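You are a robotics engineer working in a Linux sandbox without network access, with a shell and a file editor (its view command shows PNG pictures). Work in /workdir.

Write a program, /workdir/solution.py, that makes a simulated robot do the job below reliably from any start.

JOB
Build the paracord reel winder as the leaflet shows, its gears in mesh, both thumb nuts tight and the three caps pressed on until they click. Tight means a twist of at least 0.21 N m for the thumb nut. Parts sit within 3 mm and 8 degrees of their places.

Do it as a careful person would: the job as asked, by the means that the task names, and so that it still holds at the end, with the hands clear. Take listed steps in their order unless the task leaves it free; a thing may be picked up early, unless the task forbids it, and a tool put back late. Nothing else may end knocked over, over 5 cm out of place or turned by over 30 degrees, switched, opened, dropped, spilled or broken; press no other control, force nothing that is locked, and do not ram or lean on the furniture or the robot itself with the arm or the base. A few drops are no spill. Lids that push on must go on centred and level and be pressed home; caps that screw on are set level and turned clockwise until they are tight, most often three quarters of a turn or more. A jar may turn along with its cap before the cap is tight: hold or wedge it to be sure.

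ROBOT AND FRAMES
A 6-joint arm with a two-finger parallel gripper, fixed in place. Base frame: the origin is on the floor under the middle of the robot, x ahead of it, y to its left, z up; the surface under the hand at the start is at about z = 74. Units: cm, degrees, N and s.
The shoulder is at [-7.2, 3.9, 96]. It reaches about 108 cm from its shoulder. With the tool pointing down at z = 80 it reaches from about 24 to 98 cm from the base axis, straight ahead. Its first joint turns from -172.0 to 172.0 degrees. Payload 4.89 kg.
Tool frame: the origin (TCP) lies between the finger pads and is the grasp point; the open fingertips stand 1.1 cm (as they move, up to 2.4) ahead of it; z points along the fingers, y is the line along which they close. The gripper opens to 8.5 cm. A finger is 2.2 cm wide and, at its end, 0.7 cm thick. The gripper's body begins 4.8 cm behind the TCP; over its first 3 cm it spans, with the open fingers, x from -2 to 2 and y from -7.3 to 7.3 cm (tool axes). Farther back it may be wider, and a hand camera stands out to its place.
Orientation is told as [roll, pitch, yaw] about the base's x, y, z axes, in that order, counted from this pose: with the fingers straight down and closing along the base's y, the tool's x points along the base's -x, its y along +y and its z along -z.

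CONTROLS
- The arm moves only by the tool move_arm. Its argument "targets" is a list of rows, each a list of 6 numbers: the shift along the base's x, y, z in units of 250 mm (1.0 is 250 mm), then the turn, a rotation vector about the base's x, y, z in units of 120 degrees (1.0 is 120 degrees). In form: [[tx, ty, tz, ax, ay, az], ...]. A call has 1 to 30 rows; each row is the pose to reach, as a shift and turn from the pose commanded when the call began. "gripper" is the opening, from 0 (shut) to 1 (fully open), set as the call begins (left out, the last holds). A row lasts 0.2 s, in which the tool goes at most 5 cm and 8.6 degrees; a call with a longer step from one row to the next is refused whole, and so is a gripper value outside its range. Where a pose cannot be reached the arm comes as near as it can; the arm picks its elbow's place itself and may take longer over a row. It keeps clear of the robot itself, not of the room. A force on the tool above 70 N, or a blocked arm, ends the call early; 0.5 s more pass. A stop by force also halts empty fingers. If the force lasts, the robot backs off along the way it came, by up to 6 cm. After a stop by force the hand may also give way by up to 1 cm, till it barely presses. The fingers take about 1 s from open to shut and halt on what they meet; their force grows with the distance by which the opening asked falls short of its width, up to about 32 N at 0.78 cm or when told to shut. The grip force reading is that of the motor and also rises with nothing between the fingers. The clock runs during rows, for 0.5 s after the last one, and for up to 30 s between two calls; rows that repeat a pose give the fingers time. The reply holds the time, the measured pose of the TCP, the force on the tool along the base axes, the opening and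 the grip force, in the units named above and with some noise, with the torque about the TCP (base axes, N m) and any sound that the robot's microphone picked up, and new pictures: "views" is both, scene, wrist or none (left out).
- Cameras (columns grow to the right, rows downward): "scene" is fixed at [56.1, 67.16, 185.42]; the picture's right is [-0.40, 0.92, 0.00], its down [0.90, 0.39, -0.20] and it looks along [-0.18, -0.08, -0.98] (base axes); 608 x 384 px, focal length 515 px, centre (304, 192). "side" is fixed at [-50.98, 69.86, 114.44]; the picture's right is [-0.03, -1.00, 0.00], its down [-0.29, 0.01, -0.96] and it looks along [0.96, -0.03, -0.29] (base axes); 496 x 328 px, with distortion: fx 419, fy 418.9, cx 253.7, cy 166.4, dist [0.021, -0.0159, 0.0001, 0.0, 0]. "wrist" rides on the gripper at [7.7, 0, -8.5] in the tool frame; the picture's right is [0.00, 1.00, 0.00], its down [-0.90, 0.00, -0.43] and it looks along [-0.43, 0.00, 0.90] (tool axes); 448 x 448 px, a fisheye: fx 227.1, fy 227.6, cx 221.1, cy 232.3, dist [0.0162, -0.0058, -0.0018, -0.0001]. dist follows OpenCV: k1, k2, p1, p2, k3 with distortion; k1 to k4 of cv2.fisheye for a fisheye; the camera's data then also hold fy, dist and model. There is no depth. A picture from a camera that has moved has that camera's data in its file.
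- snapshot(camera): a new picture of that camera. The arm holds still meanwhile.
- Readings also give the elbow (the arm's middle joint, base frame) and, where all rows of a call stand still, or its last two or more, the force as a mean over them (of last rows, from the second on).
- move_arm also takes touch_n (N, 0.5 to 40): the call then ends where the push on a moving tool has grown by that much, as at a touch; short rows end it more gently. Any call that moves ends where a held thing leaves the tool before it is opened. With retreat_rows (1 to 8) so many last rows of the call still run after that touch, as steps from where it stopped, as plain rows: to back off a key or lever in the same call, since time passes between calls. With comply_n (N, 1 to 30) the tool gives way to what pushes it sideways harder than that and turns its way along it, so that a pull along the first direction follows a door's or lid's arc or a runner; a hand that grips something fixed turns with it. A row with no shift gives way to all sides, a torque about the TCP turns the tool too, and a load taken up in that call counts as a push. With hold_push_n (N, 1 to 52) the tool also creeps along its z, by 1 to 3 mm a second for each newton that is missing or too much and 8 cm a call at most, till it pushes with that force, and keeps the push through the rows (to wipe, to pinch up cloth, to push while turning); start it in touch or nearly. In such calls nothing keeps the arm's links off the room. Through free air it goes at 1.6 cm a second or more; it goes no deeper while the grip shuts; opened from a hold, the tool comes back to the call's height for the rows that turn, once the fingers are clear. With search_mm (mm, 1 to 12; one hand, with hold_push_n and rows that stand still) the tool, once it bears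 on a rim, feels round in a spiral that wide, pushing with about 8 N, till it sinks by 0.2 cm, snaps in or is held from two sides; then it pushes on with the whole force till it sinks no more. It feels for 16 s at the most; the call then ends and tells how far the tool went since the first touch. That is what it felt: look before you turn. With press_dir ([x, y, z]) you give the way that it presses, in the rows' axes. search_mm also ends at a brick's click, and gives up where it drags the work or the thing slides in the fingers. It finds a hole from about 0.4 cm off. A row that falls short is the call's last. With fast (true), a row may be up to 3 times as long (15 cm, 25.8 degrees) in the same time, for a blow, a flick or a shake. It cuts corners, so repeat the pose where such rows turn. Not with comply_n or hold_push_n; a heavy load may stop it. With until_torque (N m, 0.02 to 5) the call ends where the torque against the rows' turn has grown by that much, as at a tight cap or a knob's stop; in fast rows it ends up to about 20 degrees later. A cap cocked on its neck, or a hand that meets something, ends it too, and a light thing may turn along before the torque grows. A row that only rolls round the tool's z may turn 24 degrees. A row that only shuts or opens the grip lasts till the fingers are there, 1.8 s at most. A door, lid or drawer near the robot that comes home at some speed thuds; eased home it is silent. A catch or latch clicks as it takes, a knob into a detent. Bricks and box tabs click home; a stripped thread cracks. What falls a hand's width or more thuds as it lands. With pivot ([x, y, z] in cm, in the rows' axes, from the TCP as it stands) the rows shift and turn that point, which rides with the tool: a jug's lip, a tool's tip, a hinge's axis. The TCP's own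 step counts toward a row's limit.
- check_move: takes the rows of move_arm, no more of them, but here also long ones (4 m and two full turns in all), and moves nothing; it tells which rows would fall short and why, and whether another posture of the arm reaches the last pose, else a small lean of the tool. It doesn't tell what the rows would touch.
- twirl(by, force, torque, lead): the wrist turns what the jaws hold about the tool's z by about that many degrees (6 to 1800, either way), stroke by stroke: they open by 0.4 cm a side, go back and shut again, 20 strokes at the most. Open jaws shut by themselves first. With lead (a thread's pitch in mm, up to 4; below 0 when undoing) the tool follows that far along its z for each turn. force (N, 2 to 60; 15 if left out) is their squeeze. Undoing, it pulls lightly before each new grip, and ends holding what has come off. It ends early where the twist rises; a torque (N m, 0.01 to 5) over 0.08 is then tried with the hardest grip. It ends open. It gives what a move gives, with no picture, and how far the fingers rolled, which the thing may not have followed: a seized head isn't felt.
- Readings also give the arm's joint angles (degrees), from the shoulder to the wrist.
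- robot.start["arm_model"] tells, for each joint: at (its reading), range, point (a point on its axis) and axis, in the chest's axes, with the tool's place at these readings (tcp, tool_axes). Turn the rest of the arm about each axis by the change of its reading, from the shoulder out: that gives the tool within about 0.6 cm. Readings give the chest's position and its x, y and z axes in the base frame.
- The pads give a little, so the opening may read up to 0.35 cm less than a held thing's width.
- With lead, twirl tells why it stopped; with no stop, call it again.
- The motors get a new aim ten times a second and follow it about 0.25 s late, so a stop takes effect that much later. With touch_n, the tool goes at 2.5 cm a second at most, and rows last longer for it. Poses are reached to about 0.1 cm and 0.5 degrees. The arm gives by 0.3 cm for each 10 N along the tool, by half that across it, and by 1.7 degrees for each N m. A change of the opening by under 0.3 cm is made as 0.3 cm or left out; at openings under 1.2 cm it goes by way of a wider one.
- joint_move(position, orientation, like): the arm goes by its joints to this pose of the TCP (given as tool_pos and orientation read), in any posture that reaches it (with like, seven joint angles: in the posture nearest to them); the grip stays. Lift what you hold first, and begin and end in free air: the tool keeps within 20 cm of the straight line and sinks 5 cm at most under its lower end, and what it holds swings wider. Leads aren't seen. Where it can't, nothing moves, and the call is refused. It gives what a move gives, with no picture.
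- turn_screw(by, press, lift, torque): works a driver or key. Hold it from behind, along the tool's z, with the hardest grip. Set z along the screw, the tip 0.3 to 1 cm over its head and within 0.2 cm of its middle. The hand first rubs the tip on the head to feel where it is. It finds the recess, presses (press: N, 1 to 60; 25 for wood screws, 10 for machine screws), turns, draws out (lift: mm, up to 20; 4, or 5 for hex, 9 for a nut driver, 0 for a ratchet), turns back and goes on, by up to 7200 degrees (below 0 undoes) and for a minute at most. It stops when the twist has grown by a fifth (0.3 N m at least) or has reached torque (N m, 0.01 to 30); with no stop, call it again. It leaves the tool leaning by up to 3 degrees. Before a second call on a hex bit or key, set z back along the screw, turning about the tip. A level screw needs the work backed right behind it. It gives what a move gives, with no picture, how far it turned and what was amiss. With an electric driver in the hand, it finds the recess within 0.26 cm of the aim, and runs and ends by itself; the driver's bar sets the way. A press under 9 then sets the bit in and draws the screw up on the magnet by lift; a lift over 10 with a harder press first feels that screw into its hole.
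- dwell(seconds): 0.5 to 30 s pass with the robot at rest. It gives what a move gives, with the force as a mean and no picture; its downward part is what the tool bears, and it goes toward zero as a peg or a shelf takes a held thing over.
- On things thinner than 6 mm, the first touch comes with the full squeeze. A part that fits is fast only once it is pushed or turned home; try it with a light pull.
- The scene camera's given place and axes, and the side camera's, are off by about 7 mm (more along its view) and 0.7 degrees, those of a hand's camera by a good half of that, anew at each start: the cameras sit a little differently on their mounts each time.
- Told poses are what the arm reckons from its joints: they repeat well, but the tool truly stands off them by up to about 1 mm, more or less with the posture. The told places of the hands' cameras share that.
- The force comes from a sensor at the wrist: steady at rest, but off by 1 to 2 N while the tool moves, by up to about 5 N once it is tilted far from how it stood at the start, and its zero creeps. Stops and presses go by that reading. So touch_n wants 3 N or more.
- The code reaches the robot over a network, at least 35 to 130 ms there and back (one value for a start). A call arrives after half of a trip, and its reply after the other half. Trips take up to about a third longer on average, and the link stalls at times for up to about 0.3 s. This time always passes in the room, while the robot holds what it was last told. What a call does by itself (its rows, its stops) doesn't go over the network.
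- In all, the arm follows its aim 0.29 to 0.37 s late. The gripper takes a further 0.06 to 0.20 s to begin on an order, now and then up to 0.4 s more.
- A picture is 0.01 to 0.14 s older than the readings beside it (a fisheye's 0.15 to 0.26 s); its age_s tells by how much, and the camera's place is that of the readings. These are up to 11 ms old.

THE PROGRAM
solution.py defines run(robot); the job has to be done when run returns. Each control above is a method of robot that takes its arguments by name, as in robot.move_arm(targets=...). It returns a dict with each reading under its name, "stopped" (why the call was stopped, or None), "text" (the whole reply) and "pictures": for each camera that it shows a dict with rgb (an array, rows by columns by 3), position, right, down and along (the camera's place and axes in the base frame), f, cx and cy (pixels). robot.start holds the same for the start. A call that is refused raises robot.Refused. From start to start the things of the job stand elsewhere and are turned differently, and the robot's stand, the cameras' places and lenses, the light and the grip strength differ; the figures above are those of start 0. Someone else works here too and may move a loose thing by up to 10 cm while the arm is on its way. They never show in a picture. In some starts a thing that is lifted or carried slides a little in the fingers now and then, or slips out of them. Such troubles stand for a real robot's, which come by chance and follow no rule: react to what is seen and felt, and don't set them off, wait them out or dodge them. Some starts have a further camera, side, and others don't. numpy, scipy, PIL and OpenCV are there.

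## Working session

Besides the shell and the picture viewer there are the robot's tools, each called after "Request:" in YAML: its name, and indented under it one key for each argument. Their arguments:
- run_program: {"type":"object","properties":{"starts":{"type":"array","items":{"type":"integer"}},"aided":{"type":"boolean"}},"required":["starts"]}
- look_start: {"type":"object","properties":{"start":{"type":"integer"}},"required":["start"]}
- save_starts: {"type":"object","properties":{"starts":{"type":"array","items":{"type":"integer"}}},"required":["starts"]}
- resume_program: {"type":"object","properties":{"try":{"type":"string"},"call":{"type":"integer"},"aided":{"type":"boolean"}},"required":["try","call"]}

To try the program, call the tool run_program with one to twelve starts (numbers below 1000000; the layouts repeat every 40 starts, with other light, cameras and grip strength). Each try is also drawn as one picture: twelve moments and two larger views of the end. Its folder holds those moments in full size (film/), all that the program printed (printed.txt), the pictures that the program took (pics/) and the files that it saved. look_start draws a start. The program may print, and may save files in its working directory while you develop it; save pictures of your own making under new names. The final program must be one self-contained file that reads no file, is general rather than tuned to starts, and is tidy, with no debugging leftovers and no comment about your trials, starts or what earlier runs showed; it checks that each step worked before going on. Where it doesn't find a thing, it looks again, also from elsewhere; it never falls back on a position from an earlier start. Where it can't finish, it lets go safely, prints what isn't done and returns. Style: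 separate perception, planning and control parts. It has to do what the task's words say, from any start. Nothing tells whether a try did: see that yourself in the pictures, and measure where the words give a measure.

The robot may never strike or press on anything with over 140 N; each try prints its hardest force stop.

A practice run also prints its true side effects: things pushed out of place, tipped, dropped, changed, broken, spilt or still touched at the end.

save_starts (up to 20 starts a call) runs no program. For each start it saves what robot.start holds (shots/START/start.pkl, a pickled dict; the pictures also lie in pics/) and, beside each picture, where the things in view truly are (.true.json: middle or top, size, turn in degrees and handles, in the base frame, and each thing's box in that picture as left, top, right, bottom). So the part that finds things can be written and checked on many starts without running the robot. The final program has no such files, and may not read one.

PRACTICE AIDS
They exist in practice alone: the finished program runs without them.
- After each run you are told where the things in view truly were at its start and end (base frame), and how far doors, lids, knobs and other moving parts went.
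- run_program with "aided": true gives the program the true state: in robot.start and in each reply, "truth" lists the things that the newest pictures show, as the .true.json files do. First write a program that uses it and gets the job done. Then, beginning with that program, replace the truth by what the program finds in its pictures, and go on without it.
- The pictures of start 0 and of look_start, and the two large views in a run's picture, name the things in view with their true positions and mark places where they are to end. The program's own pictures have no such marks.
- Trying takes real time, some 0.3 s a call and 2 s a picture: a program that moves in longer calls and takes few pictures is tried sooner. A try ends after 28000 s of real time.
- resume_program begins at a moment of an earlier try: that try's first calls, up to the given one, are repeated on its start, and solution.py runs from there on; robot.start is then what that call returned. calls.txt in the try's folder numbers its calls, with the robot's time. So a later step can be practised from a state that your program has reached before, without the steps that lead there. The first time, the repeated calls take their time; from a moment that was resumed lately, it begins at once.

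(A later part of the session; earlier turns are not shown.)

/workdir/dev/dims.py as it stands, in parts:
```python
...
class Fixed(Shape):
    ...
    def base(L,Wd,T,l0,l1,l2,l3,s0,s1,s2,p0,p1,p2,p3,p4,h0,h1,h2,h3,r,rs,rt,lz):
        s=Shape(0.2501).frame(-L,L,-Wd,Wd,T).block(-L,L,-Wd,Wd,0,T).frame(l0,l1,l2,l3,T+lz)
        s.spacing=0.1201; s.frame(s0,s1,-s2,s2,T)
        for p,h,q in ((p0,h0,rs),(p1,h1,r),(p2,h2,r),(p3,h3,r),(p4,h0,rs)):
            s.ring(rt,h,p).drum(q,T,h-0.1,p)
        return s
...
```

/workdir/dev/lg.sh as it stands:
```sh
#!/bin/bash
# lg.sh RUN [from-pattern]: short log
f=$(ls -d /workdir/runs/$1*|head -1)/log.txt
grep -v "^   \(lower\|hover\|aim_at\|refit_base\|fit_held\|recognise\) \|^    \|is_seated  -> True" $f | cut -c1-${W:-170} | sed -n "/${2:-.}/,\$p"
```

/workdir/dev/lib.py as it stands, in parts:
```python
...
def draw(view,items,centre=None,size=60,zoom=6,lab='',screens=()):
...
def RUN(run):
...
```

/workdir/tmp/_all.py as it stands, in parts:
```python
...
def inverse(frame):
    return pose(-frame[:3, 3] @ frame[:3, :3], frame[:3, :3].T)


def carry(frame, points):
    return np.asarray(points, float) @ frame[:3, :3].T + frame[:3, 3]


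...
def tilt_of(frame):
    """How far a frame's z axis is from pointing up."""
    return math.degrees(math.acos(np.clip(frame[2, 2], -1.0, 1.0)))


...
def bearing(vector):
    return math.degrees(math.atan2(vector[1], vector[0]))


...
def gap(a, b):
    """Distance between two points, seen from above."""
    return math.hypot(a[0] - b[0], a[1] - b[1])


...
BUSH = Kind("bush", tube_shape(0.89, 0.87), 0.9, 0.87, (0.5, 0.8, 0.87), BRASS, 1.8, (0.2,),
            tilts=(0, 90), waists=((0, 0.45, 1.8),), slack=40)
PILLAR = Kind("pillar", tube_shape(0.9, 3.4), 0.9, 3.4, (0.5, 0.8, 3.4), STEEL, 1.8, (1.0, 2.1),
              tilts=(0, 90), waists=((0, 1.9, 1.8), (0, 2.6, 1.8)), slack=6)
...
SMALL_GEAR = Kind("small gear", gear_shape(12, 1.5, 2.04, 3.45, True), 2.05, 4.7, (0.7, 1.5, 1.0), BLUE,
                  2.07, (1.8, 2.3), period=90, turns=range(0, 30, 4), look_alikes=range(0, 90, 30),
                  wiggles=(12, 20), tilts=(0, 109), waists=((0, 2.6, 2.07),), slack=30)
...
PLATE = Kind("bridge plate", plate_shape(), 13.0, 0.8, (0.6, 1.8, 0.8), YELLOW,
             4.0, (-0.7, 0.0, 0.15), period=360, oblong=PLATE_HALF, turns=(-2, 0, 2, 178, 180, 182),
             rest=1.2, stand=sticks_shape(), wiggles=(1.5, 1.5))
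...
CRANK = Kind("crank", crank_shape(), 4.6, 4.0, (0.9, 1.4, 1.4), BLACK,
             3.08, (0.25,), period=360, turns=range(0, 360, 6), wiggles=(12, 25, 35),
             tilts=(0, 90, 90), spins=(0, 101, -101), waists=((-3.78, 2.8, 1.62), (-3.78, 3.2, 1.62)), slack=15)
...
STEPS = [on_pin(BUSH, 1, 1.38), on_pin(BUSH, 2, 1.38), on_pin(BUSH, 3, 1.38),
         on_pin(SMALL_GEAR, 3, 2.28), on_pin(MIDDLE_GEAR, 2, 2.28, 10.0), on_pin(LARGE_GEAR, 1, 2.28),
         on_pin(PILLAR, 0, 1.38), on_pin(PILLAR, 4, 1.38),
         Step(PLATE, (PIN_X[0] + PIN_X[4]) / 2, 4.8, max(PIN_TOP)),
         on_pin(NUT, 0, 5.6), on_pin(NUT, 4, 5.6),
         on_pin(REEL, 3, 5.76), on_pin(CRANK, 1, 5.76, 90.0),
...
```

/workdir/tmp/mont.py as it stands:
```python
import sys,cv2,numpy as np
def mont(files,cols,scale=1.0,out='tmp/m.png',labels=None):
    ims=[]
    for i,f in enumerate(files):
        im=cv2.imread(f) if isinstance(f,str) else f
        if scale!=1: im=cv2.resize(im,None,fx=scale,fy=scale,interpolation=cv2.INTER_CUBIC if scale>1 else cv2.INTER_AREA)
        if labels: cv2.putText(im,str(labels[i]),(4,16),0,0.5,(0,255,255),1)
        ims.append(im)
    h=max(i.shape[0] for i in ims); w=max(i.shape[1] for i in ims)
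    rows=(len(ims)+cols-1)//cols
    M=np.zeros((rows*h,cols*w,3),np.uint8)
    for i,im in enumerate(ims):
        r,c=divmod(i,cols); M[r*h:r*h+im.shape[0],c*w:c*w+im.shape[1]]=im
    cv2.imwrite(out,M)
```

Request:
run_program:
  starts: [52,59,64,70,1,2,43,7,11,6]
  aided: true

```text
start 52: the program ran to its end; ended at 700 s after 236 calls; force stops 0; side effects: none; picture: runs/033_start52/film.png
truly, at the start (base frame, cm): winder base middle [24.4, -51.9, 79.4], turned 32.0 degrees; shaft bush middle [63.0, -29.7, 74.4], turned -164.0 degrees; large gear middle [39.8, -26.7, 76.3], turned 47.0 degrees; shaft bush middle [52.1, -12.3, 74.4], turned -18.0 degrees; middle gear middle [47.0, -18.9, 75.2], turned 48.0 degrees; shaft bush middle [25.4, -22.7, 74.4], turned -112.0 degrees; small gear middle [38.7, -16.3, 76.3], turned 130.0 degrees; pillar middle [31.2, -20.2, 75.7], turned -5.0 degrees; pillar middle [48.5, -41.1, 75.7], turned 105.0 degrees; bridge plate middle [20.5, -37.0, 75.6], turned -129.0 degrees; crank middle [4.8, -46.1, 76.0], turned 151.0 degrees; winder reel middle [6.5, -68.8, 76.0], turned 1.0 degrees; cord guide middle [18.3, -83.6, 78.9], turned -161.0 degrees; shaft cap middle [-1.1, -61.6, 74.7], turned 101.0 degrees; shaft cap middle [0.0, -55.7, 74.7], turned -81.0 degrees; shaft cap middle [-5.6, -57.4, 74.7], turned -162.0 degrees
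truly, at the end (base frame, cm): winder base middle [24.4, -51.9, 79.4], turned 32.0 degrees; shaft bush middle [23.1, -52.7, 75.8], turned -22.0 degrees; large gear middle [39.8, -26.7, 76.3], turned 47.0 degrees; shaft bush middle [18.3, -55.8, 75.8], turned 6.0 degrees; middle gear middle [47.0, -18.9, 75.2], turned 48.0 degrees; shaft bush middle [27.0, -50.3, 75.8], turned -91.0 degrees; small gear middle [25.9, -46.3, 76.8], turned -163.0 degrees; pillar middle [31.2, -20.2, 75.7], turned -5.0 degrees; pillar middle [48.5, -41.1, 75.7], turned 105.0 degrees; bridge plate middle [23.5, -32.2, 75.4], turned 180.0 degrees; crank middle [4.8, -46.1, 76.0], turned 151.0 degrees; winder reel middle [6.5, -68.8, 76.0], turned 1.0 degrees; cord guide middle [18.3, -83.6, 78.9], turned -161.0 degrees; shaft cap middle [-1.1, -61.6, 74.7], turned 101.0 degrees; shaft cap middle [0.0, -55.7, 74.7], turned -81.0 degrees; shaft cap middle [-5.6, -57.4, 74.7], turned -162.0 degrees
Stopped because the hand cannot get at the small gear. Not fitted: small gear, middle gear, large gear, pillar, pillar, bridge plate, thumb nut, thumb nut, reel, crank, cap, cap, cap, cord guide.
grip 28.8 done 3 sim 700 real 699 calls 236 X; bush0; X; bush90; set_down; bush0; X; bush0; X; small112; fingers did not get down round small gea#203; small112; set_down; bridge5; hand cannot get at small gear#234

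start 59: the program ran to its end; ended at 3139 s after 1105 calls; force stops 0; side effects: none; picture: runs/033_start59/film.png
truly, at the start (base frame, cm): winder base middle [45.6, 62.2, 79.4], turned -44.0 degrees; shaft bush middle [9.8, 85.6, 74.4], turned 43.0 degrees; large gear middle [29.4, 78.6, 76.3], turned -59.0 degrees; shaft bush middle [26.0, 60.2, 74.4], turned -164.0 degrees; middle gear middle [12.6, 73.9, 75.2], turned 87.0 degrees; shaft bush middle [16.5, 80.1, 74.4], turned 102.0 degrees; small gear middle [0.3, 73.7, 76.3], turned -82.0 degrees; pillar middle [20.1, 86.4, 75.7], turned -91.0 degrees; pillar middle [22.3, 66.9, 75.7], turned 32.0 degrees; bridge plate middle [27.2, 48.5, 75.6], turned -42.0 degrees; crank middle [43.5, 50.1, 76.0], turned -134.0 degrees; winder reel middle [57.7, 42.7, 76.0], turned -94.0 degrees; cord guide middle [69.8, 34.1, 78.9], turned -56.0 degrees; shaft cap middle [50.6, 23.0, 74.7], turned 60.0 degrees; shaft cap middle [73.0, 45.2, 74.7], turned 59.0 degrees; shaft cap middle [58.1, 31.4, 74.7], turned -61.0 degrees
truly, at the end (base frame, cm): winder base middle [45.6, 62.2, 79.4], turned -44.0 degrees; shaft bush middle [40.3, 67.3, 75.8], turned 31.0 degrees; large gear middle [40.3, 67.3, 78.6], turned -44.0 degrees; shaft bush middle [47.7, 60.2, 75.8], turned 173.0 degrees; middle gear middle [44.5, 63.3, 77.5], turned 86.0 degrees; shaft bush middle [44.5, 63.3, 75.8], turned 87.0 degrees; small gear middle [47.8, 60.2, 78.6], turned -43.0 degrees; pillar middle [36.2, 71.2, 77.1], turned -3.0 degrees; pillar middle [52.5, 55.7, 77.1], turned 31.0 degrees; bridge plate middle [44.4, 63.5, 79.2], turned -44.0 degrees; crank middle [39.2, 66.1, 81.8], turned 46.0 degrees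; winder reel middle [47.8, 60.2, 81.8], turned -133.0 degrees; cord guide middle [55.4, 53.0, 78.8], turned -43.0 degrees; shaft cap middle [40.3, 67.3, 82.1], turned -73.0 degrees; shaft cap middle [47.8, 60.2, 84.8], turned 60.0 degrees; shaft cap middle [44.5, 63.3, 80.7], turned 10.0 degrees
grip 21.0 done 17 sim 3139 real 2256 calls 1105 X; bush0; X; bush0; X; bush0; set_down; bridge3; set_down; bridge0; X; small0; X; middle0; X; large0; X; pillar90; fingers did not close on pillar#341; pillar90; set_down; pillar0; X; pillar0; X; bridge0; set_down; crank0; X; thumb180; set_down; thumb90; set_down; thumb0; rub_round; X; thumb180; set_down; thumb90; set_down; thumb0; rub_round; thumb nut is not down and tight#788; thumb0; rub_round; X; reel0; X; crank0; X; cap180; set_down; cap90; set_down; cap0; X; cap0; X; cap0; X; cord88; set_down; cord88

start 64: the program ran to its end; ended at 1022 s after 311 calls; force stops 0; side effects: none; picture: runs/033_start64/film.png
truly, at the start (base frame, cm): winder base middle [48.9, 68.3, 79.4], turned -47.0 degrees; shaft bush middle [21.7, 84.6, 74.4], turned -129.0 degrees; large gear middle [30.9, 82.1, 76.3], turned -37.0 degrees; shaft bush middle [25.4, 88.4, 74.4], turned 31.0 degrees; middle gear middle [10.7, 82.9, 75.2], turned 26.0 degrees; shaft bush middle [18.9, 65.9, 74.4], turned 64.0 degrees; small gear middle [39.7, 64.1, 76.3], turned -62.0 degrees; pillar middle [25.2, 75.2, 75.7], turned 113.0 degrees; pillar middle [31.0, 71.9, 75.7], turned 123.0 degrees; bridge plate middle [36.3, 55.9, 75.6], turned -48.0 degrees; crank middle [58.6, 32.9, 76.0], turned 109.0 degrees; winder reel middle [75.8, 48.5, 76.0], turned 117.0 degrees; cord guide middle [63.3, 44.2, 78.9], turned -50.0 degrees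; shaft cap middle [73.3, 35.5, 74.7], turned -116.0 degrees; shaft cap middle [62.6, 53.7, 74.7], turned 10.0 degrees; shaft cap middle [47.6, 39.5, 74.7], turned -148.0 degrees
truly, at the end (base frame, cm): winder base middle [48.9, 68.3, 79.4], turned -47.0 degrees; shaft bush middle [47.9, 69.5, 75.8], turned -178.0 degrees; large gear middle [30.9, 82.1, 76.3], turned -37.0 degrees; shaft bush middle [51.0, 66.2, 75.8], turned 43.0 degrees; middle gear middle [10.7, 82.9, 75.2], turned 26.0 degrees; shaft bush middle [43.8, 73.6, 75.8], turned 92.0 degrees; small gear middle [46.3, 63.0, 76.0], turned -43.0 degrees; pillar middle [25.2, 75.2, 75.7], turned 113.0 degrees; pillar middle [31.0, 71.9, 75.7], turned 123.0 degrees; bridge plate middle [36.3, 55.9, 75.6], turned -48.0 degrees; crank middle [58.6, 32.9, 76.0], turned 109.0 degrees; winder reel middle [75.8, 48.5, 76.0], turned 117.0 degrees; cord guide middle [63.3, 44.2, 78.9], turned -50.0 degrees; shaft cap middle [73.3, 35.5, 74.7], turned -116.0 degrees; shaft cap middle [62.6, 53.7, 74.7], turned 10.0 degrees; shaft cap middle [47.6, 39.5, 74.7], turned -148.0 degrees
Stopped because the hand cannot get at the small gear. Not fitted: small gear, middle gear, large gear, pillar, pillar, bridge plate, thumb nut, thumb nut, reel, crank, cap, cap, cap, cord guide.
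grip 33.8 done 3 sim 1022 real 1133 calls 311 X; bush0; X; bush0; X; bush0; fingers did not close on bush#139; bush0; X; NOTFOUND; small133; hand cannot get at small gear#309

start 70: the program ran to its end; ended at 1855 s after 585 calls; force stops 0; side effects: none; picture: runs/033_start70/film.png
truly, at the start (base frame, cm): winder base middle [40.6, 56.1, 79.4], turned -37.0 degrees; shaft bush middle [3.8, 72.1, 74.4], turned 74.0 degrees; large gear middle [23.4, 70.8, 76.3], turned -42.0 degrees; shaft bush middle [24.2, 54.1, 74.4], turned 54.0 degrees; middle gear middle [15.5, 78.1, 75.2], turned -138.0 degrees; shaft bush middle [21.6, 60.3, 74.4], turned 155.0 degrees; small gear middle [28.6, 94.9, 76.3], turned 140.0 degrees; pillar middle [-3.3, 71.3, 75.7], turned -170.0 degrees; pillar middle [15.8, 59.9, 75.7], turned 118.0 degrees; bridge plate middle [27.0, 40.4, 75.6], turned -37.0 degrees; crank middle [51.7, 13.9, 76.0], turned 72.0 degrees; winder reel middle [59.0, 35.7, 76.0], turned 128.0 degrees; cord guide middle [70.6, 41.5, 78.9], turned -38.0 degrees; shaft cap middle [33.8, 46.9, 74.7], turned 45.0 degrees; shaft cap middle [49.0, 36.7, 74.7], turned 115.0 degrees; shaft cap middle [38.0, 41.3, 74.7], turned 34.0 degrees
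truly, at the end (base frame, cm): winder base middle [40.6, 56.1, 79.4], turned -37.0 degrees; shaft bush middle [34.8, 60.6, 75.8], turned 92.0 degrees; large gear middle [34.8, 60.6, 78.6], turned -37.0 degrees; shaft bush middle [39.4, 57.1, 75.8], turned -52.0 degrees; middle gear middle [39.3, 57.0, 77.5], turned -88.0 degrees; shaft bush middle [43.0, 54.3, 75.8], turned 160.0 degrees; small gear middle [43.0, 54.3, 78.6], turned 144.0 degrees; pillar middle [30.2, 64.0, 77.1], turned 159.0 degrees; pillar middle [33.2, 54.7, 75.7], turned 142.0 degrees; bridge plate middle [27.0, 40.3, 75.6], turned -37.0 degrees; crank middle [51.7, 13.9, 76.0], turned 72.0 degrees; winder reel middle [59.0, 35.7, 76.0], turned 128.0 degrees; cord guide middle [70.6, 41.5, 78.9], turned -38.0 degrees; shaft cap middle [33.8, 46.9, 74.7], turned 45.0 degrees; shaft cap middle [49.0, 36.7, 74.7], turned 115.0 degrees; shaft cap middle [38.0, 41.3, 74.7], turned 34.0 degrees
Stopped because a pillar is not to be found. Not fitted: pillar, bridge plate, thumb nut, thumb nut, reel, crank, cap, cap, cap, cord guide.
grip 34.8 done 7 sim 1855 real 1601 calls 585 X; bush0; X; bush0; pillar0; X; bush0; X; small17; set_down; small0; X; middle144; set_down; middle0; X; set_down; large0; X; pillar90; set_down; pillar0; X; NOTFOUND; NOTFOUND; a pillar is not to be found#583

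start 1: the program ran to its end; ended at 2808 s after 1015 calls; force stops 0; side effects: none; picture: runs/033_start1/film.png
truly, at the start (base frame, cm): winder base middle [50.0, 53.9, 79.4], turned -36.0 degrees; shaft bush middle [37.1, 72.6, 74.4], turned -74.0 degrees; large gear middle [21.9, 72.7, 76.3], turned -180.0 degrees; shaft bush middle [34.6, 76.4, 74.4], turned 132.0 degrees; middle gear middle [29.9, 51.6, 75.2], turned -135.0 degrees; shaft bush middle [9.8, 60.3, 74.4], turned -150.0 degrees; small gear middle [37.7, 87.3, 76.3], turned -27.0 degrees; pillar middle [26.8, 61.0, 75.7], turned 78.0 degrees; pillar middle [23.4, 53.4, 75.7], turned 175.0 degrees; bridge plate middle [39.5, 33.1, 75.6], turned -46.0 degrees; crank middle [57.8, 23.5, 76.0], turned -70.0 degrees; winder reel middle [71.9, 28.3, 76.0], turned -23.0 degrees; cord guide middle [81.3, 35.3, 78.9], turned -65.0 degrees; shaft cap middle [43.5, 44.9, 74.7], turned 70.0 degrees; shaft cap middle [73.6, 18.7, 74.7], turned 172.0 degrees; shaft cap middle [46.7, 40.5, 74.7], turned -127.0 degrees
truly, at the end (base frame, cm): winder base middle [50.0, 53.9, 79.4], turned -36.0 degrees; shaft bush middle [44.1, 58.2, 75.8], turned -56.0 degrees; large gear middle [44.0, 58.2, 78.6], turned 144.0 degrees; shaft bush middle [52.4, 52.1, 75.8], turned 125.0 degrees; middle gear middle [48.7, 54.8, 77.5], turned -126.0 degrees; shaft bush middle [48.7, 54.8, 75.8], turned -132.0 degrees; small gear middle [52.4, 52.1, 78.6], turned -37.0 degrees; pillar middle [57.6, 48.4, 77.1], turned 83.0 degrees; pillar middle [39.5, 61.5, 77.1], turned 176.0 degrees; bridge plate middle [48.6, 54.9, 79.2], turned -36.0 degrees; crank middle [43.1, 56.9, 81.8], turned 54.0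 degrees; winder reel middle [52.4, 52.1, 81.8], turned -36.0 degrees; cord guide middle [60.8, 46.0, 78.8], turned -37.0 degrees; shaft cap middle [44.0, 58.2, 82.1], turned -33.0 degrees; shaft cap middle [52.4, 52.1, 84.7], turned 150.0 degrees; shaft cap middle [48.7, 54.8, 80.7], turned 42.0 degrees
grip 26.2 done 17 sim 2808 real 1988 calls 1015 X; bush0; X; bush0; X; bush0; X; small0; X; middle0; X; large0; X; pillar0; X; pillar90; set_down; pillar0; X; bridge7; set_down; bridge0; X; thumb0; X; thumb0; fingers did not close on thumb nut#559; thumb0; X; reel0; X; crank0; X; cap180; set_down; cap90; set_down; cap0; X; cap180; set_down; cap90; set_down; cap0; X; cap90; set_down; cap90; set_down; cap0; cap has slid in fingers#948; set_down; cap0; X; cord0

start 2: the program ran to its end; ended at 1122 s after 417 calls; force stops 0; side effects: none; picture: runs/033_start2/film.png
truly, at the start (base frame, cm): winder base middle [42.8, 56.9, 79.4], turned -48.0 degrees; shaft bush middle [11.3, 84.3, 74.4], turned -86.0 degrees; large gear middle [9.6, 74.1, 76.3], turned 115.0 degrees; shaft bush middle [24.5, 77.5, 74.4], turned 33.0 degrees; middle gear middle [27.7, 90.4, 75.2], turned 116.0 degrees; shaft bush middle [51.7, 61.9, 74.4], turned -64.0 degrees; small gear middle [17.1, 79.8, 76.3], turned -168.0 degrees; pillar middle [18.3, 69.0, 75.7], turned 85.0 degrees; pillar middle [30.3, 78.9, 75.7], turned 8.0 degrees; bridge plate middle [25.8, 47.7, 75.6], turned -44.0 degrees; crank middle [56.6, 39.3, 76.0], turned 102.0 degrees; winder reel middle [82.9, 50.7, 76.0], turned -7.0 degrees; cord guide middle [69.7, 50.1, 78.9], turned -60.0 degrees; shaft cap middle [54.8, 21.7, 74.7], turned 35.0 degrees; shaft cap middle [36.1, 49.2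, 74.7], turned -124.0 degrees; shaft cap middle [39.8, 37.6, 74.7], turned 134.0 degrees
truly, at the end (base frame, cm): winder base middle [42.8, 56.9, 79.4], turned -48.0 degrees; shaft bush middle [41.7, 58.1, 75.8], turned -84.0 degrees; large gear middle [38.0, 62.4, 78.6], turned 135.0 degrees; shaft bush middle [38.0, 62.4, 75.8], turned 37.0 degrees; middle gear middle [41.8, 58.1, 77.5], turned 161.0 degrees; shaft bush middle [44.8, 54.7, 75.8], turned -52.0 degrees; small gear middle [44.8, 54.7, 78.6], turned -142.0 degrees; pillar middle [49.1, 49.9, 77.1], turned 7.0 degrees; pillar middle [34.2, 66.6, 77.1], turned -3.0 degrees; bridge plate middle [30.1, 50.4, 75.0], turned -44.0 degrees; crank middle [56.6, 39.3, 76.0], turned 102.0 degrees; winder reel middle [82.9, 50.7, 76.0], turned -7.0 degrees; cord guide middle [69.7, 50.1, 78.9], turned -60.0 degrees; shaft cap middle [54.8, 21.7, 74.7], turned 35.0 degrees; shaft cap middle [36.3, 48.8, 74.7], turned -119.0 degrees; shaft cap middle [39.8, 37.6, 74.7], turned 134.0 degrees
Stopped because the hand cannot get at the bridge plate. Not fitted: bridge plate, thumb nut, thumb nut, reel, crank, cap, cap, cap, cord guide.
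grip 23.6 done 8 sim 1122 real 1002 calls 417 X; bush0; X; bush0; X; bush0; X; small0; X; middle0; X; large17; set_down; large0; X; pillar90; set_down; pillar0; X; pillar90; set_down; pillar0; X; bridge17; hand cannot get at bridge plate#415

start 43: the program ran to its end; ended at 981 s after 370 calls; force stops 0; side effects: none; picture: runs/033_start43/film.png
truly, at the start (base frame, cm): winder base middle [72.0, 12.8, 79.4], turned -90.0 degrees; shaft bush middle [82.2, 49.3, 74.4], turned -126.0 degrees; large gear middle [73.0, 36.5, 76.3], turned -90.0 degrees; shaft bush middle [73.1, 48.7, 74.4], turned 166.0 degrees; middle gear middle [62.7, 36.1, 75.2], turned 98.0 degrees; shaft bush middle [74.9, 54.7, 74.4], turned -56.0 degrees; small gear middle [57.8, 44.9, 76.3], turned 154.0 degrees; pillar middle [82.6, 44.8, 75.7], turned 5.0 degrees; pillar middle [56.8, 51.5, 75.7], turned -149.0 degrees; bridge plate middle [55.4, 21.6, 75.6], turned -92.0 degrees; crank middle [61.1, -14.8, 76.0], turned 174.0 degrees; winder reel middle [72.6, -8.7, 76.0], turned -59.0 degrees; cord guide middle [86.0, -16.0, 78.9], turned -99.0 degrees; shaft cap middle [62.7, 20.6, 74.7], turned -20.0 degrees; shaft cap middle [67.0, -26.5, 74.7], turned 173.0 degrees; shaft cap middle [62.2, -9.3, 74.7], turned -138.0 degrees
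truly, at the end (base frame, cm): winder base middle [72.0, 12.7, 79.4], turned -90.0 degrees; shaft bush middle [72.0, 9.8, 75.8], turned -123.0 degrees; large gear middle [72.0, 20.1, 78.6], turned -90.0 degrees; shaft bush middle [72.0, 14.3, 75.8], turned 167.0 degrees; middle gear middle [72.0, 14.3, 77.5], turned 100.0 degrees; shaft bush middle [72.0, 20.1, 75.8], turned -56.0 degrees; small gear middle [72.0, 9.8, 78.6], turned 0.0 degrees; pillar middle [78.5, 25.1, 74.9], turned -85.0 degrees; pillar middle [71.9, 25.7, 77.1], turned -125.0 degrees; bridge plate middle [55.4, 21.6, 75.6], turned -92.0 degrees; crank middle [61.1, -14.8, 76.0], turned 174.0 degrees; winder reel middle [72.6, -8.7, 76.0], turned -59.0 degrees; cord guide middle [86.0, -16.0, 78.9], turned -99.0 degrees; shaft cap middle [62.7, 20.6, 74.7], turned -20.0 degrees; shaft cap middle [67.0, -26.5, 74.7], turned 173.0 degrees; shaft cap middle [62.2, -9.3, 74.7], turned -138.0 degrees
Stopped because the hand cannot get at the pillar. Not fitted: pillar, bridge plate, thumb nut, thumb nut, reel, crank, cap, cap, cap, cord guide.
grip 39.9 done 7 sim 980 real 848 calls 370 X; bush0; fingers did not close on bush#81; bush0; X; bush0; X; bush0; X; small109; set_down; small0; X; middle0; X; large0; X; pillar90; set_down; pillar0; X; pillar90; hand cannot get at pillar#368

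start 7: the program ran to its end; ended at 3650 s after 1222 calls; force stops 0; side effects: none; picture: runs/033_start7/film.png
truly, at the start (base frame, cm): winder base middle [49.6, 68.0, 79.4], turned -51.0 degrees; shaft bush middle [32.6, 79.0, 74.4], turned 125.0 degrees; large gear middle [18.8, 97.2, 76.3], turned -4.0 degrees; shaft bush middle [32.0, 72.5, 74.4], turned 83.0 degrees; middle gear middle [22.9, 85.7, 75.2], turned -57.0 degrees; shaft bush middle [39.1, 92.5, 74.4], turned 170.0 degrees; small gear middle [9.5, 83.2, 76.3], turned 15.0 degrees; pillar middle [16.2, 80.9, 75.7], turned 17.0 degrees; pillar middle [25.2, 76.1, 75.7], turned -11.0 degrees; bridge plate middle [38.9, 53.1, 75.6], turned -35.0 degrees; crank middle [57.7, 47.1, 76.0], turned -157.0 degrees; winder reel middle [64.5, 40.4, 76.0], turned 124.0 degrees; cord guide middle [74.2, 45.2, 78.9], turned -46.0 degrees; shaft cap middle [84.1, 43.2, 74.7], turned -158.0 degrees; shaft cap middle [67.5, 56.5, 74.7], turned 59.0 degrees; shaft cap middle [68.9, 35.5, 74.7], turned 125.0 degrees
truly, at the end (base frame, cm): winder base middle [49.5, 67.9, 79.4], turned -51.0 degrees; shaft bush middle [48.6, 69.2, 75.8], turned 135.0 degrees; large gear middle [44.9, 73.7, 78.6], turned -51.0 degrees; shaft bush middle [45.0, 73.7, 75.8], turned 68.0 degrees; middle gear middle [48.6, 69.2, 77.5], turned -61.0 degrees; shaft bush middle [51.4, 65.6, 75.8], turned -149.0 degrees; small gear middle [51.4, 65.6, 78.6], turned 35.0 degrees; pillar middle [41.4, 78.1, 77.1], turned 144.0 degrees; pillar middle [55.5, 60.6, 77.1], turned 48.0 degrees; bridge plate middle [48.4, 69.4, 79.2], turned -51.0 degrees; crank middle [43.6, 72.7, 81.8], turned 39.0 degrees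; winder reel middle [51.4, 65.6, 81.8], turned 129.0 degrees; cord guide middle [74.2, 45.2, 78.9], turned -46.0 degrees; shaft cap middle [48.6, 69.2, 80.7], turned 137.0 degrees; shaft cap middle [47.8, 71.5, 80.3], turned 50.0 degrees; shaft cap middle [44.9, 73.7, 82.1], turned 143.0 degrees
Stopped because a cap is not to be found. Not fitted: cap, cord guide.
grip 24.7 done 15 sim 3650 real 2592 calls 1222 X; bush0; X; bush0; X; bush0; X; small0; X; middle0; X; large0; fingers did not close on large gear#266; large0; X; pillar90; set_down; pillar90; set_down; pillar91; set_down; pillar90; set_down; pillar0; X; pillar90; set_down; pillar0; X; bridge0; X; thumb0; rub_round; thumb nut is not down and tight#664; thumb0; rub_round; X; thumb0; X; reel5; set_down; reel0; X; crank90; set_down; crank0; X; NOTFOUND; X; cap180; set_down; cap90; set_down; cap0; NOTFOUND; a cap is not to be found#1220

start 11: the program ran to its end; ended at 262 s after 99 calls; force stops 0; side effects: none; picture: runs/033_start11/film.png
truly, at the start (base frame, cm): winder base middle [46.8, 54.4, 79.4], turned -45.0 degrees; shaft bush middle [28.9, 58.5, 74.4], turned -50.0 degrees; large gear middle [35.8, 92.7, 76.3], turned -127.0 degrees; shaft bush middle [18.9, 57.7, 74.4], turned 81.0 degrees; middle gear middle [27.5, 87.4, 75.2], turned -87.0 degrees; shaft bush middle [10.1, 72.7, 74.4], turned 173.0 degrees; small gear middle [22.5, 62.7, 76.3], turned -164.0 degrees; pillar middle [12.8, 57.8, 75.7], turned -52.0 degrees; pillar middle [25.7, 74.6, 75.7], turned 149.0 degrees; bridge plate middle [32.8, 45.6, 75.6], turned -47.0 degrees; crank middle [50.9, 61.7, 76.0], turned -42.0 degrees; winder reel middle [57.7, 16.3, 76.0], turned -116.0 degrees;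 cord guide middle [60.2, 36.9, 78.9], turned -39.0 degrees; shaft cap middle [47.6, 42.4, 74.7], turned -38.0 degrees; shaft cap middle [51.6, 33.7, 74.7], turned -47.0 degrees; shaft cap middle [39.4, 49.5, 74.7], turned -91.0 degrees
truly, at the end (base frame, cm): winder base middle [46.8, 54.4, 79.4], turned -45.0 degrees; shaft bush middle [34.9, 57.1, 74.9], turned -103.0 degrees; large gear middle [35.8, 92.7, 76.3], turned -127.0 degrees; shaft bush middle [41.6, 59.7, 75.8], turned 82.0 degrees; middle gear middle [27.5, 87.4, 75.2], turned -87.0 degrees; shaft bush middle [10.1, 72.7, 74.4], turned 173.0 degrees; small gear middle [22.5, 62.7, 76.3], turned -164.0 degrees; pillar middle [12.8, 57.8, 75.7], turned -52.0 degrees; pillar middle [25.7, 74.6, 75.7], turned 149.0 degrees; bridge plate middle [32.8, 45.6, 75.6], turned -47.0 degrees; crank middle [50.9, 61.7, 76.0], turned -42.0 degrees; winder reel middle [57.7, 16.3, 76.0], turned -116.0 degrees; cord guide middle [60.2, 36.9, 78.9], turned -39.0 degrees; shaft cap middle [47.6, 42.4, 74.7], turned -38.0 degrees; shaft cap middle [51.6, 33.7, 74.7], turned -47.0 degrees; shaft cap middle [39.4, 49.5, 74.7], turned -91.0 degrees
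Stopped because the hand cannot get at the bush. Not fitted: bush, bush, small gear, middle gear, large gear, pillar, pillar, bridge plate, thumb nut, thumb nut, reel, crank, cap, cap, cap, cord guide.
grip 29.5 done 1 sim 262 real 236 calls 99 X; bush0; X; bush90; hand cannot get at bush#97

start 6: the program ran to its end; ended at 2283 s after 826 calls; force stops 0; side effects: none; picture: runs/033_start6/film.png
truly, at the start (base frame, cm): winder base middle [44.0, 63.5, 79.4], turned 126.0 degrees; shaft bush middle [31.5, 62.3, 74.4], turned 166.0 degrees; large gear middle [22.4, 79.3, 76.3], turned 39.0 degrees; shaft bush middle [34.4, 91.9, 74.4], turned 89.0 degrees; middle gear middle [18.2, 92.6, 75.2], turned -121.0 degrees; shaft bush middle [15.9, 61.2, 74.4], turned 151.0 degrees; small gear middle [10.6, 76.1, 76.3], turned 168.0 degrees; pillar middle [24.0, 70.2, 75.7], turned -130.0 degrees; pillar middle [15.0, 82.1, 75.7], turned 72.0 degrees; bridge plate middle [32.0, 50.4, 75.6], turned -48.0 degrees; crank middle [64.2, 46.9, 76.0], turned 84.0 degrees; winder reel middle [54.9, 43.0, 76.0], turned 58.0 degrees; cord guide middle [75.6, 51.2, 78.9], turned -40.0 degrees; shaft cap middle [50.9, 36.4, 74.7], turned -94.0 degrees; shaft cap middle [44.7, 37.7, 74.7], turned 6.0 degrees; shaft cap middle [59.8, 35.9, 74.7], turned -109.0 degrees
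truly, at the end (base frame, cm): winder base middle [44.0, 63.5, 79.4], turned 126.0 degrees; shaft bush middle [44.9, 62.3, 75.8], turned 6.0 degrees; large gear middle [48.3, 57.6, 78.6], turned 49.0 degrees; shaft bush middle [42.2, 66.0, 75.8], turned 78.0 degrees; middle gear middle [45.0, 62.2, 77.5], turned -138.0 degrees; shaft bush middle [48.4, 57.6, 75.8], turned 128.0 degrees; small gear middle [42.2, 66.0, 78.6], turned 123.0 degrees; pillar middle [38.4, 71.2, 77.1], turned 70.0 degrees; pillar middle [51.6, 53.2, 77.1], turned -34.0 degrees; bridge plate middle [45.0, 62.1, 79.2], turned 126.0 degrees; crank middle [55.3, 62.0, 75.3], turned 83.0 degrees; winder reel middle [42.2, 66.0, 81.8], turned -144.0 degrees; cord guide middle [75.6, 51.2, 78.9], turned -40.0 degrees; shaft cap middle [50.9, 36.4, 74.7], turned -94.0 degrees; shaft cap middle [44.7, 37.7, 74.7], turned 6.0 degrees; shaft cap middle [59.8, 35.9, 74.7], turned -109.0 degrees
Stopped because the hand cannot get at the crank. Not fitted: crank, cap, cap, cap, cord guide.
grip 23.0 done 12 sim 2283 real 1734 calls 826 X; bush0; X; bush90; set_down; bush0; X; bush0; part has slipped#161; bush0; large0; X; small0; X; middle0; X; set_down; large0; X; pillar90; set_down; pillar0; X; pillar90; set_down; pillar0; X; bridge0; part has slipped#464; thumb180; part has slipped#486; thumb180; set_down; thumb180; set_down; thumb90; set_down; thumb0; rub_round; X; thumb0; rub_round; X; reel0; X; crank90; hand cannot get at crank#824
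```

```bash
cd /workdir && cat > tmp/c2.py <<'EOF'
exec(open('/workdir/dev/lib.py').read())
CASES=[('033_start52',SMALL_GEAR),('033_start64',SMALL_GEAR),('033_start2',PLATE),('033_start43',PILLAR),('033_start11',BUSH),('033_start6',CRANK),('027_start3',BUSH)]
def case(run,kind):
    R=RUN(run); sc=R[-1][2]
    step=[s for s in STEPS if s not in sc.built][0]
    parts=[p for p in sc.loose if p.kind is kind]
    p=min(parts,key=lambda p:gap(p.middle,sc.base[:3,3]))
    for q in sc.loose:
        if tilt_of(q.frame)>1: q.stocked=False
    p.stocked=False
    return R,sc,step,p
if __name__=='__main__':
  ims=[]
  for run,kind in CASES:
    R,sc,step,p=case(run,kind)
    f=inverse(sc.base)@p.frame
    print(run,kind.name,carry(inverse(sc.base),p.middle),'tilt %.0f axis %.0f'%(tilt_of(f),bearing(f[:3,2])),'leaflet',carry(inverse(sc.leaflet),p.middle)[:2])
    v=min([x[1] for x in R[-8:]],key=lambda v:gap(v.eye,p.middle))
    ims.append(draw(v,[(kind.shape,p.frame)],p.middle,130,1.4,run))
  R=RUN('033_start70'); c=np.array([33.2,54.7,75.7]); v=min([x[1] for x in R[-60:]],key=lambda v:np.linalg.norm(v.eye-c)); ims.append(draw(v,[],c,65,2.8,'70'))
  R=RUN('033_start7'); c=np.array([47.8,71.5,80.3]); v=min([x[1] for x in R[-60:]],key=lambda v:np.linalg.norm(v.eye-c)); ims.append(draw(v,[],c,65,2.8,'7'))
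  cv2.imwrite('/workdir/tmp/v1.png',np.vstack([np.hstack(ims[i:i+3]) for i in (0,3,6)]))
EOF
OMP_NUM_THREADS=1 python3 tmp/c2.py; dev/lg.sh 033_start70 | tail -48 | head -16; dev/lg.sh 033_start64 "INJECT small" | head -12; dev/lg.sh 033_start52 "INJECT small" | tail -16
```

```text
033_start52 small gear [4.176 4.026 2.862] tilt 112 axis 54 leaflet [  0.577 -17.172]
033_start64 small gear [ 1.91  -5.569  2.006] tilt 133 axis -86 leaflet [ 11.937 -14.706]
033_start2 bridge plate [ -3.525 -13.898   1.002] tilt 17 axis 95 leaflet [ -1.225 -26.052]
033_start43 pillar [-12.429   6.962   0.9  ] tilt 90 axis 95 leaflet [-5.725 -1.599]
033_start11 bush [-10.341  -6.563   0.89 ] tilt 90 axis 33 leaflet [ -7.992 -18.086]
033_start6 crank [-6.869 -9.144  1.595] tilt 90 axis 46 leaflet [10.023 -2.562]
027_start3 bush [2.585 6.563 0.435] tilt 0 axis 0 leaflet [ 9.346 -1.035]
  ! hover drop #377
   get_free  -> None t1031 #380 F-0.2 w2.81  
   find_fallen  -> (8.55,pillar[19.93 38.92 74.09]/0.0)  
   find_fallen  -> (12.81,pillar[18.77 41.25 74.09]/-0.0)  
   find_propped  -> (12.47,pillar[18.9  41.33 74.57]/-8.4/t42)  
   find_fallen  -> (19.06,pillar[33.8  56.22 74.99]/-111.5/t90)  
   find_fallen  -> (21.33,pillar[32.53 53.08 74.99]/66.7/t90)  
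   find_propped  -> (25.53,pillar[32.71 53.53 74.76]/66.8/t52)  
   find_fallen  -> (12.33,pillar[28.93 55.61 74.99]/-18.6/t90)  
   find_fallen  -> (23.57,pillar[30.49 55.58 74.99]/-34.0/t90)  
   find_propped  -> (19.94,pillar[30.71 55.37 76.56]/-33.8/t118)  
   find_fallen  -> (6.30,pillar[42.34 17.68 74.09]/0.0)  (69s)
   find_fallen  -> (14.52,pillar[44.35 19.51 74.99]/-136.4/t90)  
   find_propped  -> (11.20,pillar[43.74 20.16 75.67]/-134.5/t89)  
   find_fallen  -> (5.85,pillar[81.96 55.01 74.09]/-0.0)  (46s)
   find_fallen  -> (13.42,pillar[80.45 56.2  74.09]/0.0)  
   INJECT small gear [ 1.91 -1.57 12.79]
  ! hover drop #176
   get_free  -> None t506 #181 F-0.2 w3.08  
   find_on_pin  -> (0.00,None)  (21s)
   find_fallen  -> (3.88,small gear[46.06 62.75 74.15]/35.5)  
   find_fallen  -> (7.65,small gear[48.69 64.18 76.4 ]/-146.0/t109)  
   find_propped  -> (17.26,small gear[47.64 64.29 77.73]/-151.5/t130)  
   find_fallen  -> (3.32,small gear[46.14 61.5  74.15]/39.2)  (23s)
   find_fallen  -> (6.36,small gear[48.51 64.45 76.4 ]/-141.8/t109)  
   find_propped  -> (19.83,small gear[47.57 64.33 77.7 ]/-151.6/t130)  
   find_fallen  -> (2.90,small gear[50.53 79.61 74.15]/35.5)  (35s)
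   find_fallen  -> (6.78,small gear[50.52 81.78 76.4 ]/-145.9/t109)  
  ! take the fingers did not get down round the small gear #203
   find_fallen  -> (11.16,small gear[ 26.74 -47.73  75.43]/16.1)  
   find_fallen  -> (41.09,small gear[ 25.88 -48.48  77.68]/90.1/t109)  
   find_propped  -> (46.41,small gear[ 25.73 -48.42  77.83]/92.3/t112)  
   search (small gear[ 25.76 -48.3   77.73]/92.4/t112,small gear@3.0) -> small gear[ 25.73 -48.42  77.83]/92.3/t112 t602 #214 F0.0 w8.47  (49s)
   plan_move  -> (bridge plate[ 20.54 -36.94  75.28]/-129.4,G[c0.8 lean0 yaw-129 o6.0],R[c0.3 [ 23.47 -32.2   74.13]/180.0],False)  
   take  -> None t625 #220 F-1.1 w3.99  foot[ 4.69 14.65  3.13] 
   sink (3.05,5.00,0.30) -> False t631 #222 F1.3 w3.99 S foot[ 9.73 17.15  1.18] 
   set_down  -> None t634 #224 F0.5 w4.98  
   find_fallen  -> (124.53,bridge plate[ 23.48 -32.2   75.28]/179.7)  (57s)
   find_fallen  -> (394.08,bridge plate[ 23.48 -32.2   75.28]/179.6)  
   find_propped  -> (518.86,bridge plate[ 23.49 -32.16  75.04]/-180.0/t5)  (33s)
   search (bridge plate[ 23.46 -32.2   75.26]/-180.0,small gear@3.0) -> bridge plate[ 23.49 -32.16  75.04]/-180.0/t5 t677 #234 F0.0 w8.50  (122s)
   plan_move  -> None  
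  ! complete the hand cannot get at the small gear #234
   withdraw  -> None t700 #236 F0.0 w8.50  
```

View /workdir/tmp/v1.png

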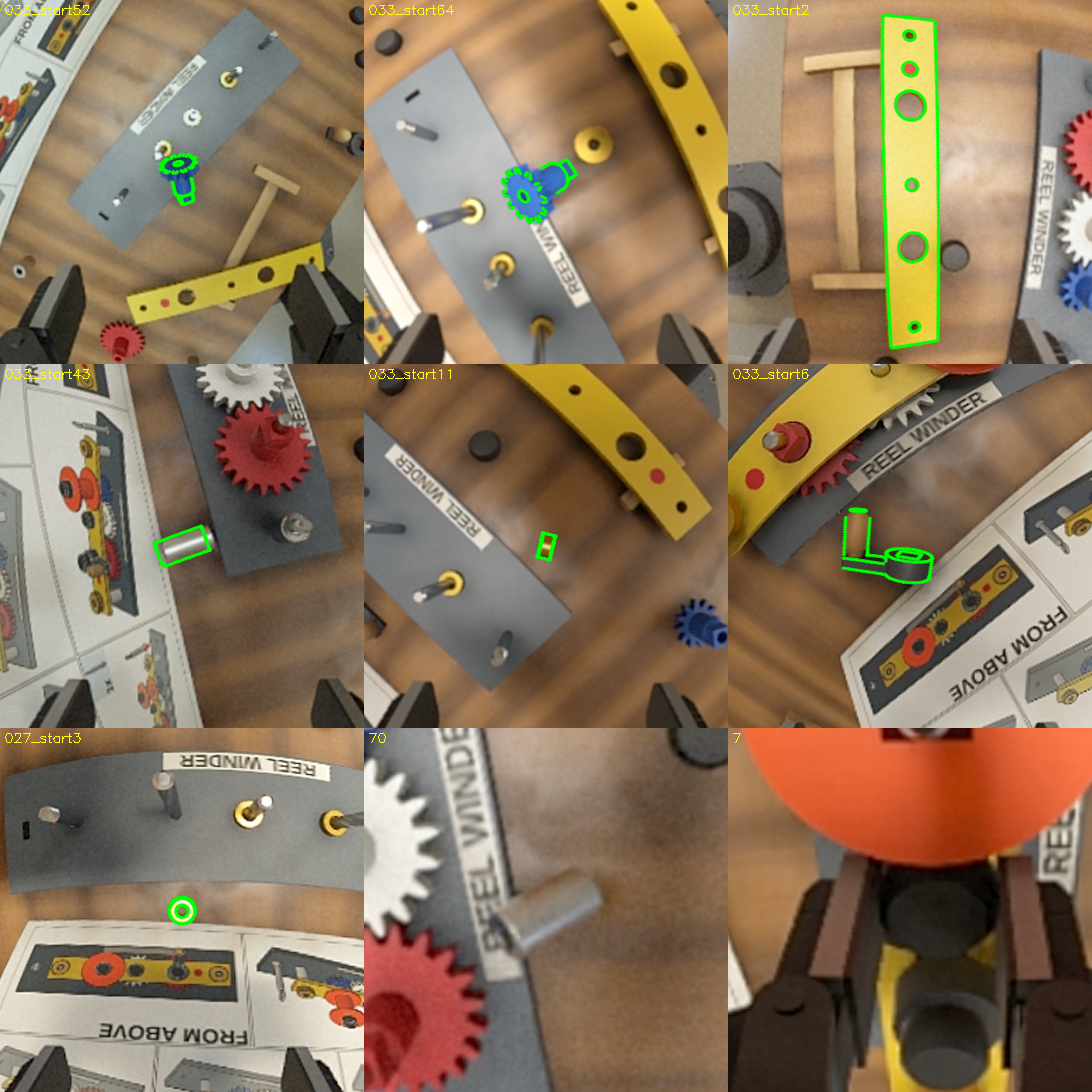

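```bash
cd /workdir
dev/lg.sh 033_start7 "INJECT cap" | head -24 | cut -c1-120; dev/lg.sh 033_start7 "INJECT pillar" | grep -v find_ | head -24 | cut -c1-200;  dev/lg.sh 033_start7 "INJECT thumb" | grep -v find_ | head -24 | cut -c1-200
```

```text
   INJECT cap [-3.68  0.97 11.85]
  ! hover drop #922
   get_free  -> None t2601 #925 F0.2 w3.40  
   find_fallen  -> (9.37,cap[48.02 71.37 79.6 ]/-0.0)  
   find_fallen  -> (1.85,cap[48.   71.36 79.6 ]/-0.0)  
   find_propped  -> (1.43,cap[48.   71.34 79.59]/0.0)  
   find_fallen  -> (3.63,cap[34.51 58.43 75.2 ]/0.0)  
   find_fallen  -> (5.91,cap[33.04 58.98 75.2 ]/-0.0)  
   find_propped  -> (8.34,cap[33.34 59.16 75.48]/-9.2/t39)  
   find_fallen  -> (1.97,cap[33.06 56.81 75.2 ]/0.0)  
   find_fallen  -> (7.46,cap[33.46 57.27 75.2 ]/0.0)  
   find_propped  -> (7.15,cap[33.66 57.07 75.89]/-3.4/t28)  
   find_fallen  -> (8.10,cap[45.56 50.71 75.2 ]/0.0)  (29s)
   find_fallen  -> (8.75,cap[47.4  49.24 76.38]/153.7/t90)  
   find_propped  -> (7.71,cap[47.32 48.33 77.76]/144.2/t83)  
   find_fallen  -> (2.78,cap[44.76 47.61 75.18]/-35.4/t90)  (30s)
   find_fallen  -> (5.70,cap[45.62 46.99 76.38]/144.4/t90)  
   find_propped  -> (13.50,cap[45.8  47.25 77.07]/143.6/t89)  
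   find_fallen  -> (5.65,cap[44.25 49.69 76.6 ]/-0.0/flip)  
   find_fallen  -> (7.18,cap[44.55 50.09 76.38]/-125.0/t90)  
   find_propped  -> (7.59,cap[44.9  50.61 76.28]/-122.4/t72)  
   find_fallen  -> (5.56,cap[29.97 57.29 75.18]/-37.7/t90)  
   find_fallen  -> (6.75,cap[33.09 56.92 76.38]/146.3/t90)  
   find_propped  -> (8.31,cap[33.33 57.39 76.61]/146.4/t94)  
   INJECT pillar [-17.11  -4.07   6.52]
  ! hover drop #301
   get_free  -> None t833 #304 F-0.3 w2.80  
   search (pillar[35.64 78.62 80.52]/-1.0,pillar@-12.9) -> pillar[ 5.62 83.12 74.9 ]/82.5/t90 t1030 #362 F0.0 w8.48  (229s)
   plan_move  -> (pillar[ 5.62 83.12 74.9 ]/82.5/t90,G[c0.9 lean0 yaw82 o3.8],R[c10.2 [27.24 90.17 74.9 ]/-60.0/t90],False)  
   take  -> None t1048 #368 F-0.3 w1.76  foot[-39.54 -24.6    2.91] 
   sink (3.05,5.00,0.30) -> True t1057 #370 F1.1 w1.76  foot[-31.39  -3.37   0.88] 
   set_down  -> None t1061 #372 F-0.0 w2.76  
   search (pillar[27.23 90.16 74.88]/-60.1/t90,pillar@-12.9) -> pillar[28.84 87.22 74.9 ]/119.2/t90 t1095 #384 F0.0 w8.50  (35s)
   plan_move  -> (pillar[28.84 87.22 74.9 ]/119.2/t90,G[c0.9 lean5 yaw119 o3.8],R[c10.4 [21.31 88.69 74.9 ]/180.0/t90],False)  
   take  -> None t1114 #390 F-0.3 w1.80  foot[-28.17  -4.07   2.76] 
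   sink (3.05,5.00,0.30) -> True t1120 #392 F1.0 w1.80  foot[-33.99  -8.9    0.95] 
   set_down  -> None t1124 #394 F-0.3 w2.76  
   search (pillar[21.3  88.72 74.94]/-179.8/t90,pillar@-12.9) -> pillar[17.92 88.24 74.82]/-0.2/t91 t1152 #405 F0.0 w8.50  (32s)
   plan_move  -> (pillar[17.92 88.24 74.82]/-0.2/t91,G[c0.9 lean0 yaw-1 o3.8],R[c10.2 [27.24 90.17 74.93]/-59.6/t91],False)  
   take  -> None t1175 #411 F-0.5 w1.76  foot[-35.56 -11.71   2.88] 
   sink (3.05,5.00,0.30) -> True t1181 #413 F0.4 w1.76  foot[-31.45  -3.38   0.93] 
   set_down  -> None t1185 #415 F0.2 w2.76  
   search (pillar[27.19 90.21 74.93]/-59.3/t91,pillar@-12.9) -> pillar[27.16 90.34 74.9 ]/-60.9/t90 t1220 #427 F0.0 w8.50  (28s)
   plan_move  -> (pillar[27.16 90.34 74.9 ]/-60.9/t90,G[c3.5 lean-40 yaw-61 o3.8],R[c3.8 [27.94 88.7  74.08]/0.0/t5],False)  
   take  -> None t1249 #434 F-0.6 w1.76  foot[-31.48  -3.5    2.89] 
   sink (3.05,5.00,0.30) -> True t1260 #437 F2.3 w1.76  foot[-29.79  -3.73   0.1 ] 
   set_down  -> None t1264 #439 F-0.0 w2.80  
   search (pillar[27.96 88.69 74.09]/0.1/t5,pillar@-12.9) -> pillar[27.86 88.72 74.  ]/-0.0 t1301 #451 F0.0 w8.50  (29s)
   INJECT thumb nut [24.68  4.42  5.43]
  ! hover drop #575
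   get_free  -> None t1658 #578 F-0.4 w3.80  
   search (thumb nut[68.56 51.44 79.43]/0.0,thumb nut@-12.9) -> thumb nut[68.66 51.42 73.95]/0.0 t1685 #589 F0.0 w8.50  
   plan_move  -> (thumb nut[68.66 51.42 73.95]/0.0,G[c0.0 lean0 yaw60 o4.8],R[c0.0 [41.56 78.03 79.6 ]/-1.3],True)  
   take  -> None t1702 #595 F-0.8 w2.76  foot[24.72  4.52  1.93] 
   sink (0.97,10.00) -> False t1713 #599 F0.6 w2.76 S foot[-12.99  -0.01   6.31] 
   sink (2.50,10.00,0.40) -> True t1725 #604 F-0.1 w3.76  
   STOP stopped in row 4: the torque grew by the amount asked; the commanded pose is now the measured one #654 [-0.19, -0.14, -0.06]
   sink (2.54,8.00,0.15) -> False t1868 #661 F0.6 w0.00 S 
   touch  -> -0.07 t1868 #661 F0.6 w0.00 S 
   rub_round (47.00,60.00,0.30) -> False t1877 #663 F47.3 w0.00  
  ! screw_down the thumb nut is not down and tight #664
   search (thumb nut[41.58 78.01 79.6 ]/-51.2,thumb nut@-12.9) -> thumb nut[41.54 77.95 79.6 ]/-51.2 t1931 #685 F0.0 w8.50  (28s)
   sink (2.50,10.00,0.40) -> True t1946 #688 F0.1 w3.72  
   STOP stopped in row 3: the torque grew by the amount asked; the commanded pose is now the measured one #690 [-0.2, -0.16, -0.02]
   sink (2.54,8.00,0.15) -> False t1970 #697 F0.5 w0.00 S 
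   touch  -> -0.07 t1970 #697 F0.5 w0.00 S 
   STOP stopped in row 3: the torque grew by the amount asked; the commanded pose is now the measured one #699 [-0.27, -0.16, -0.02]
   rub_round (47.00,60.00,0.30) -> True t1973 #699 F4.1 w0.00 S 
   screw_down  -> None t1975 #700 F-0.2 w0.00  
   complete (thumb nut@-12.9) -> None t1975 #700 F-0.2 w0.00  (201s)
   plan_move  -> (thumb nut[54.97 34.94 74.  ]/-0.0,G[c0.0 lean0 yaw-0 o4.8],R[c0.0 [55.62 60.56 79.6 ]/-1.2],True)  
   take  -> None t1990 #706 F-0.8 w2.76  foot[ 29.15 -16.51   1.95] 
```

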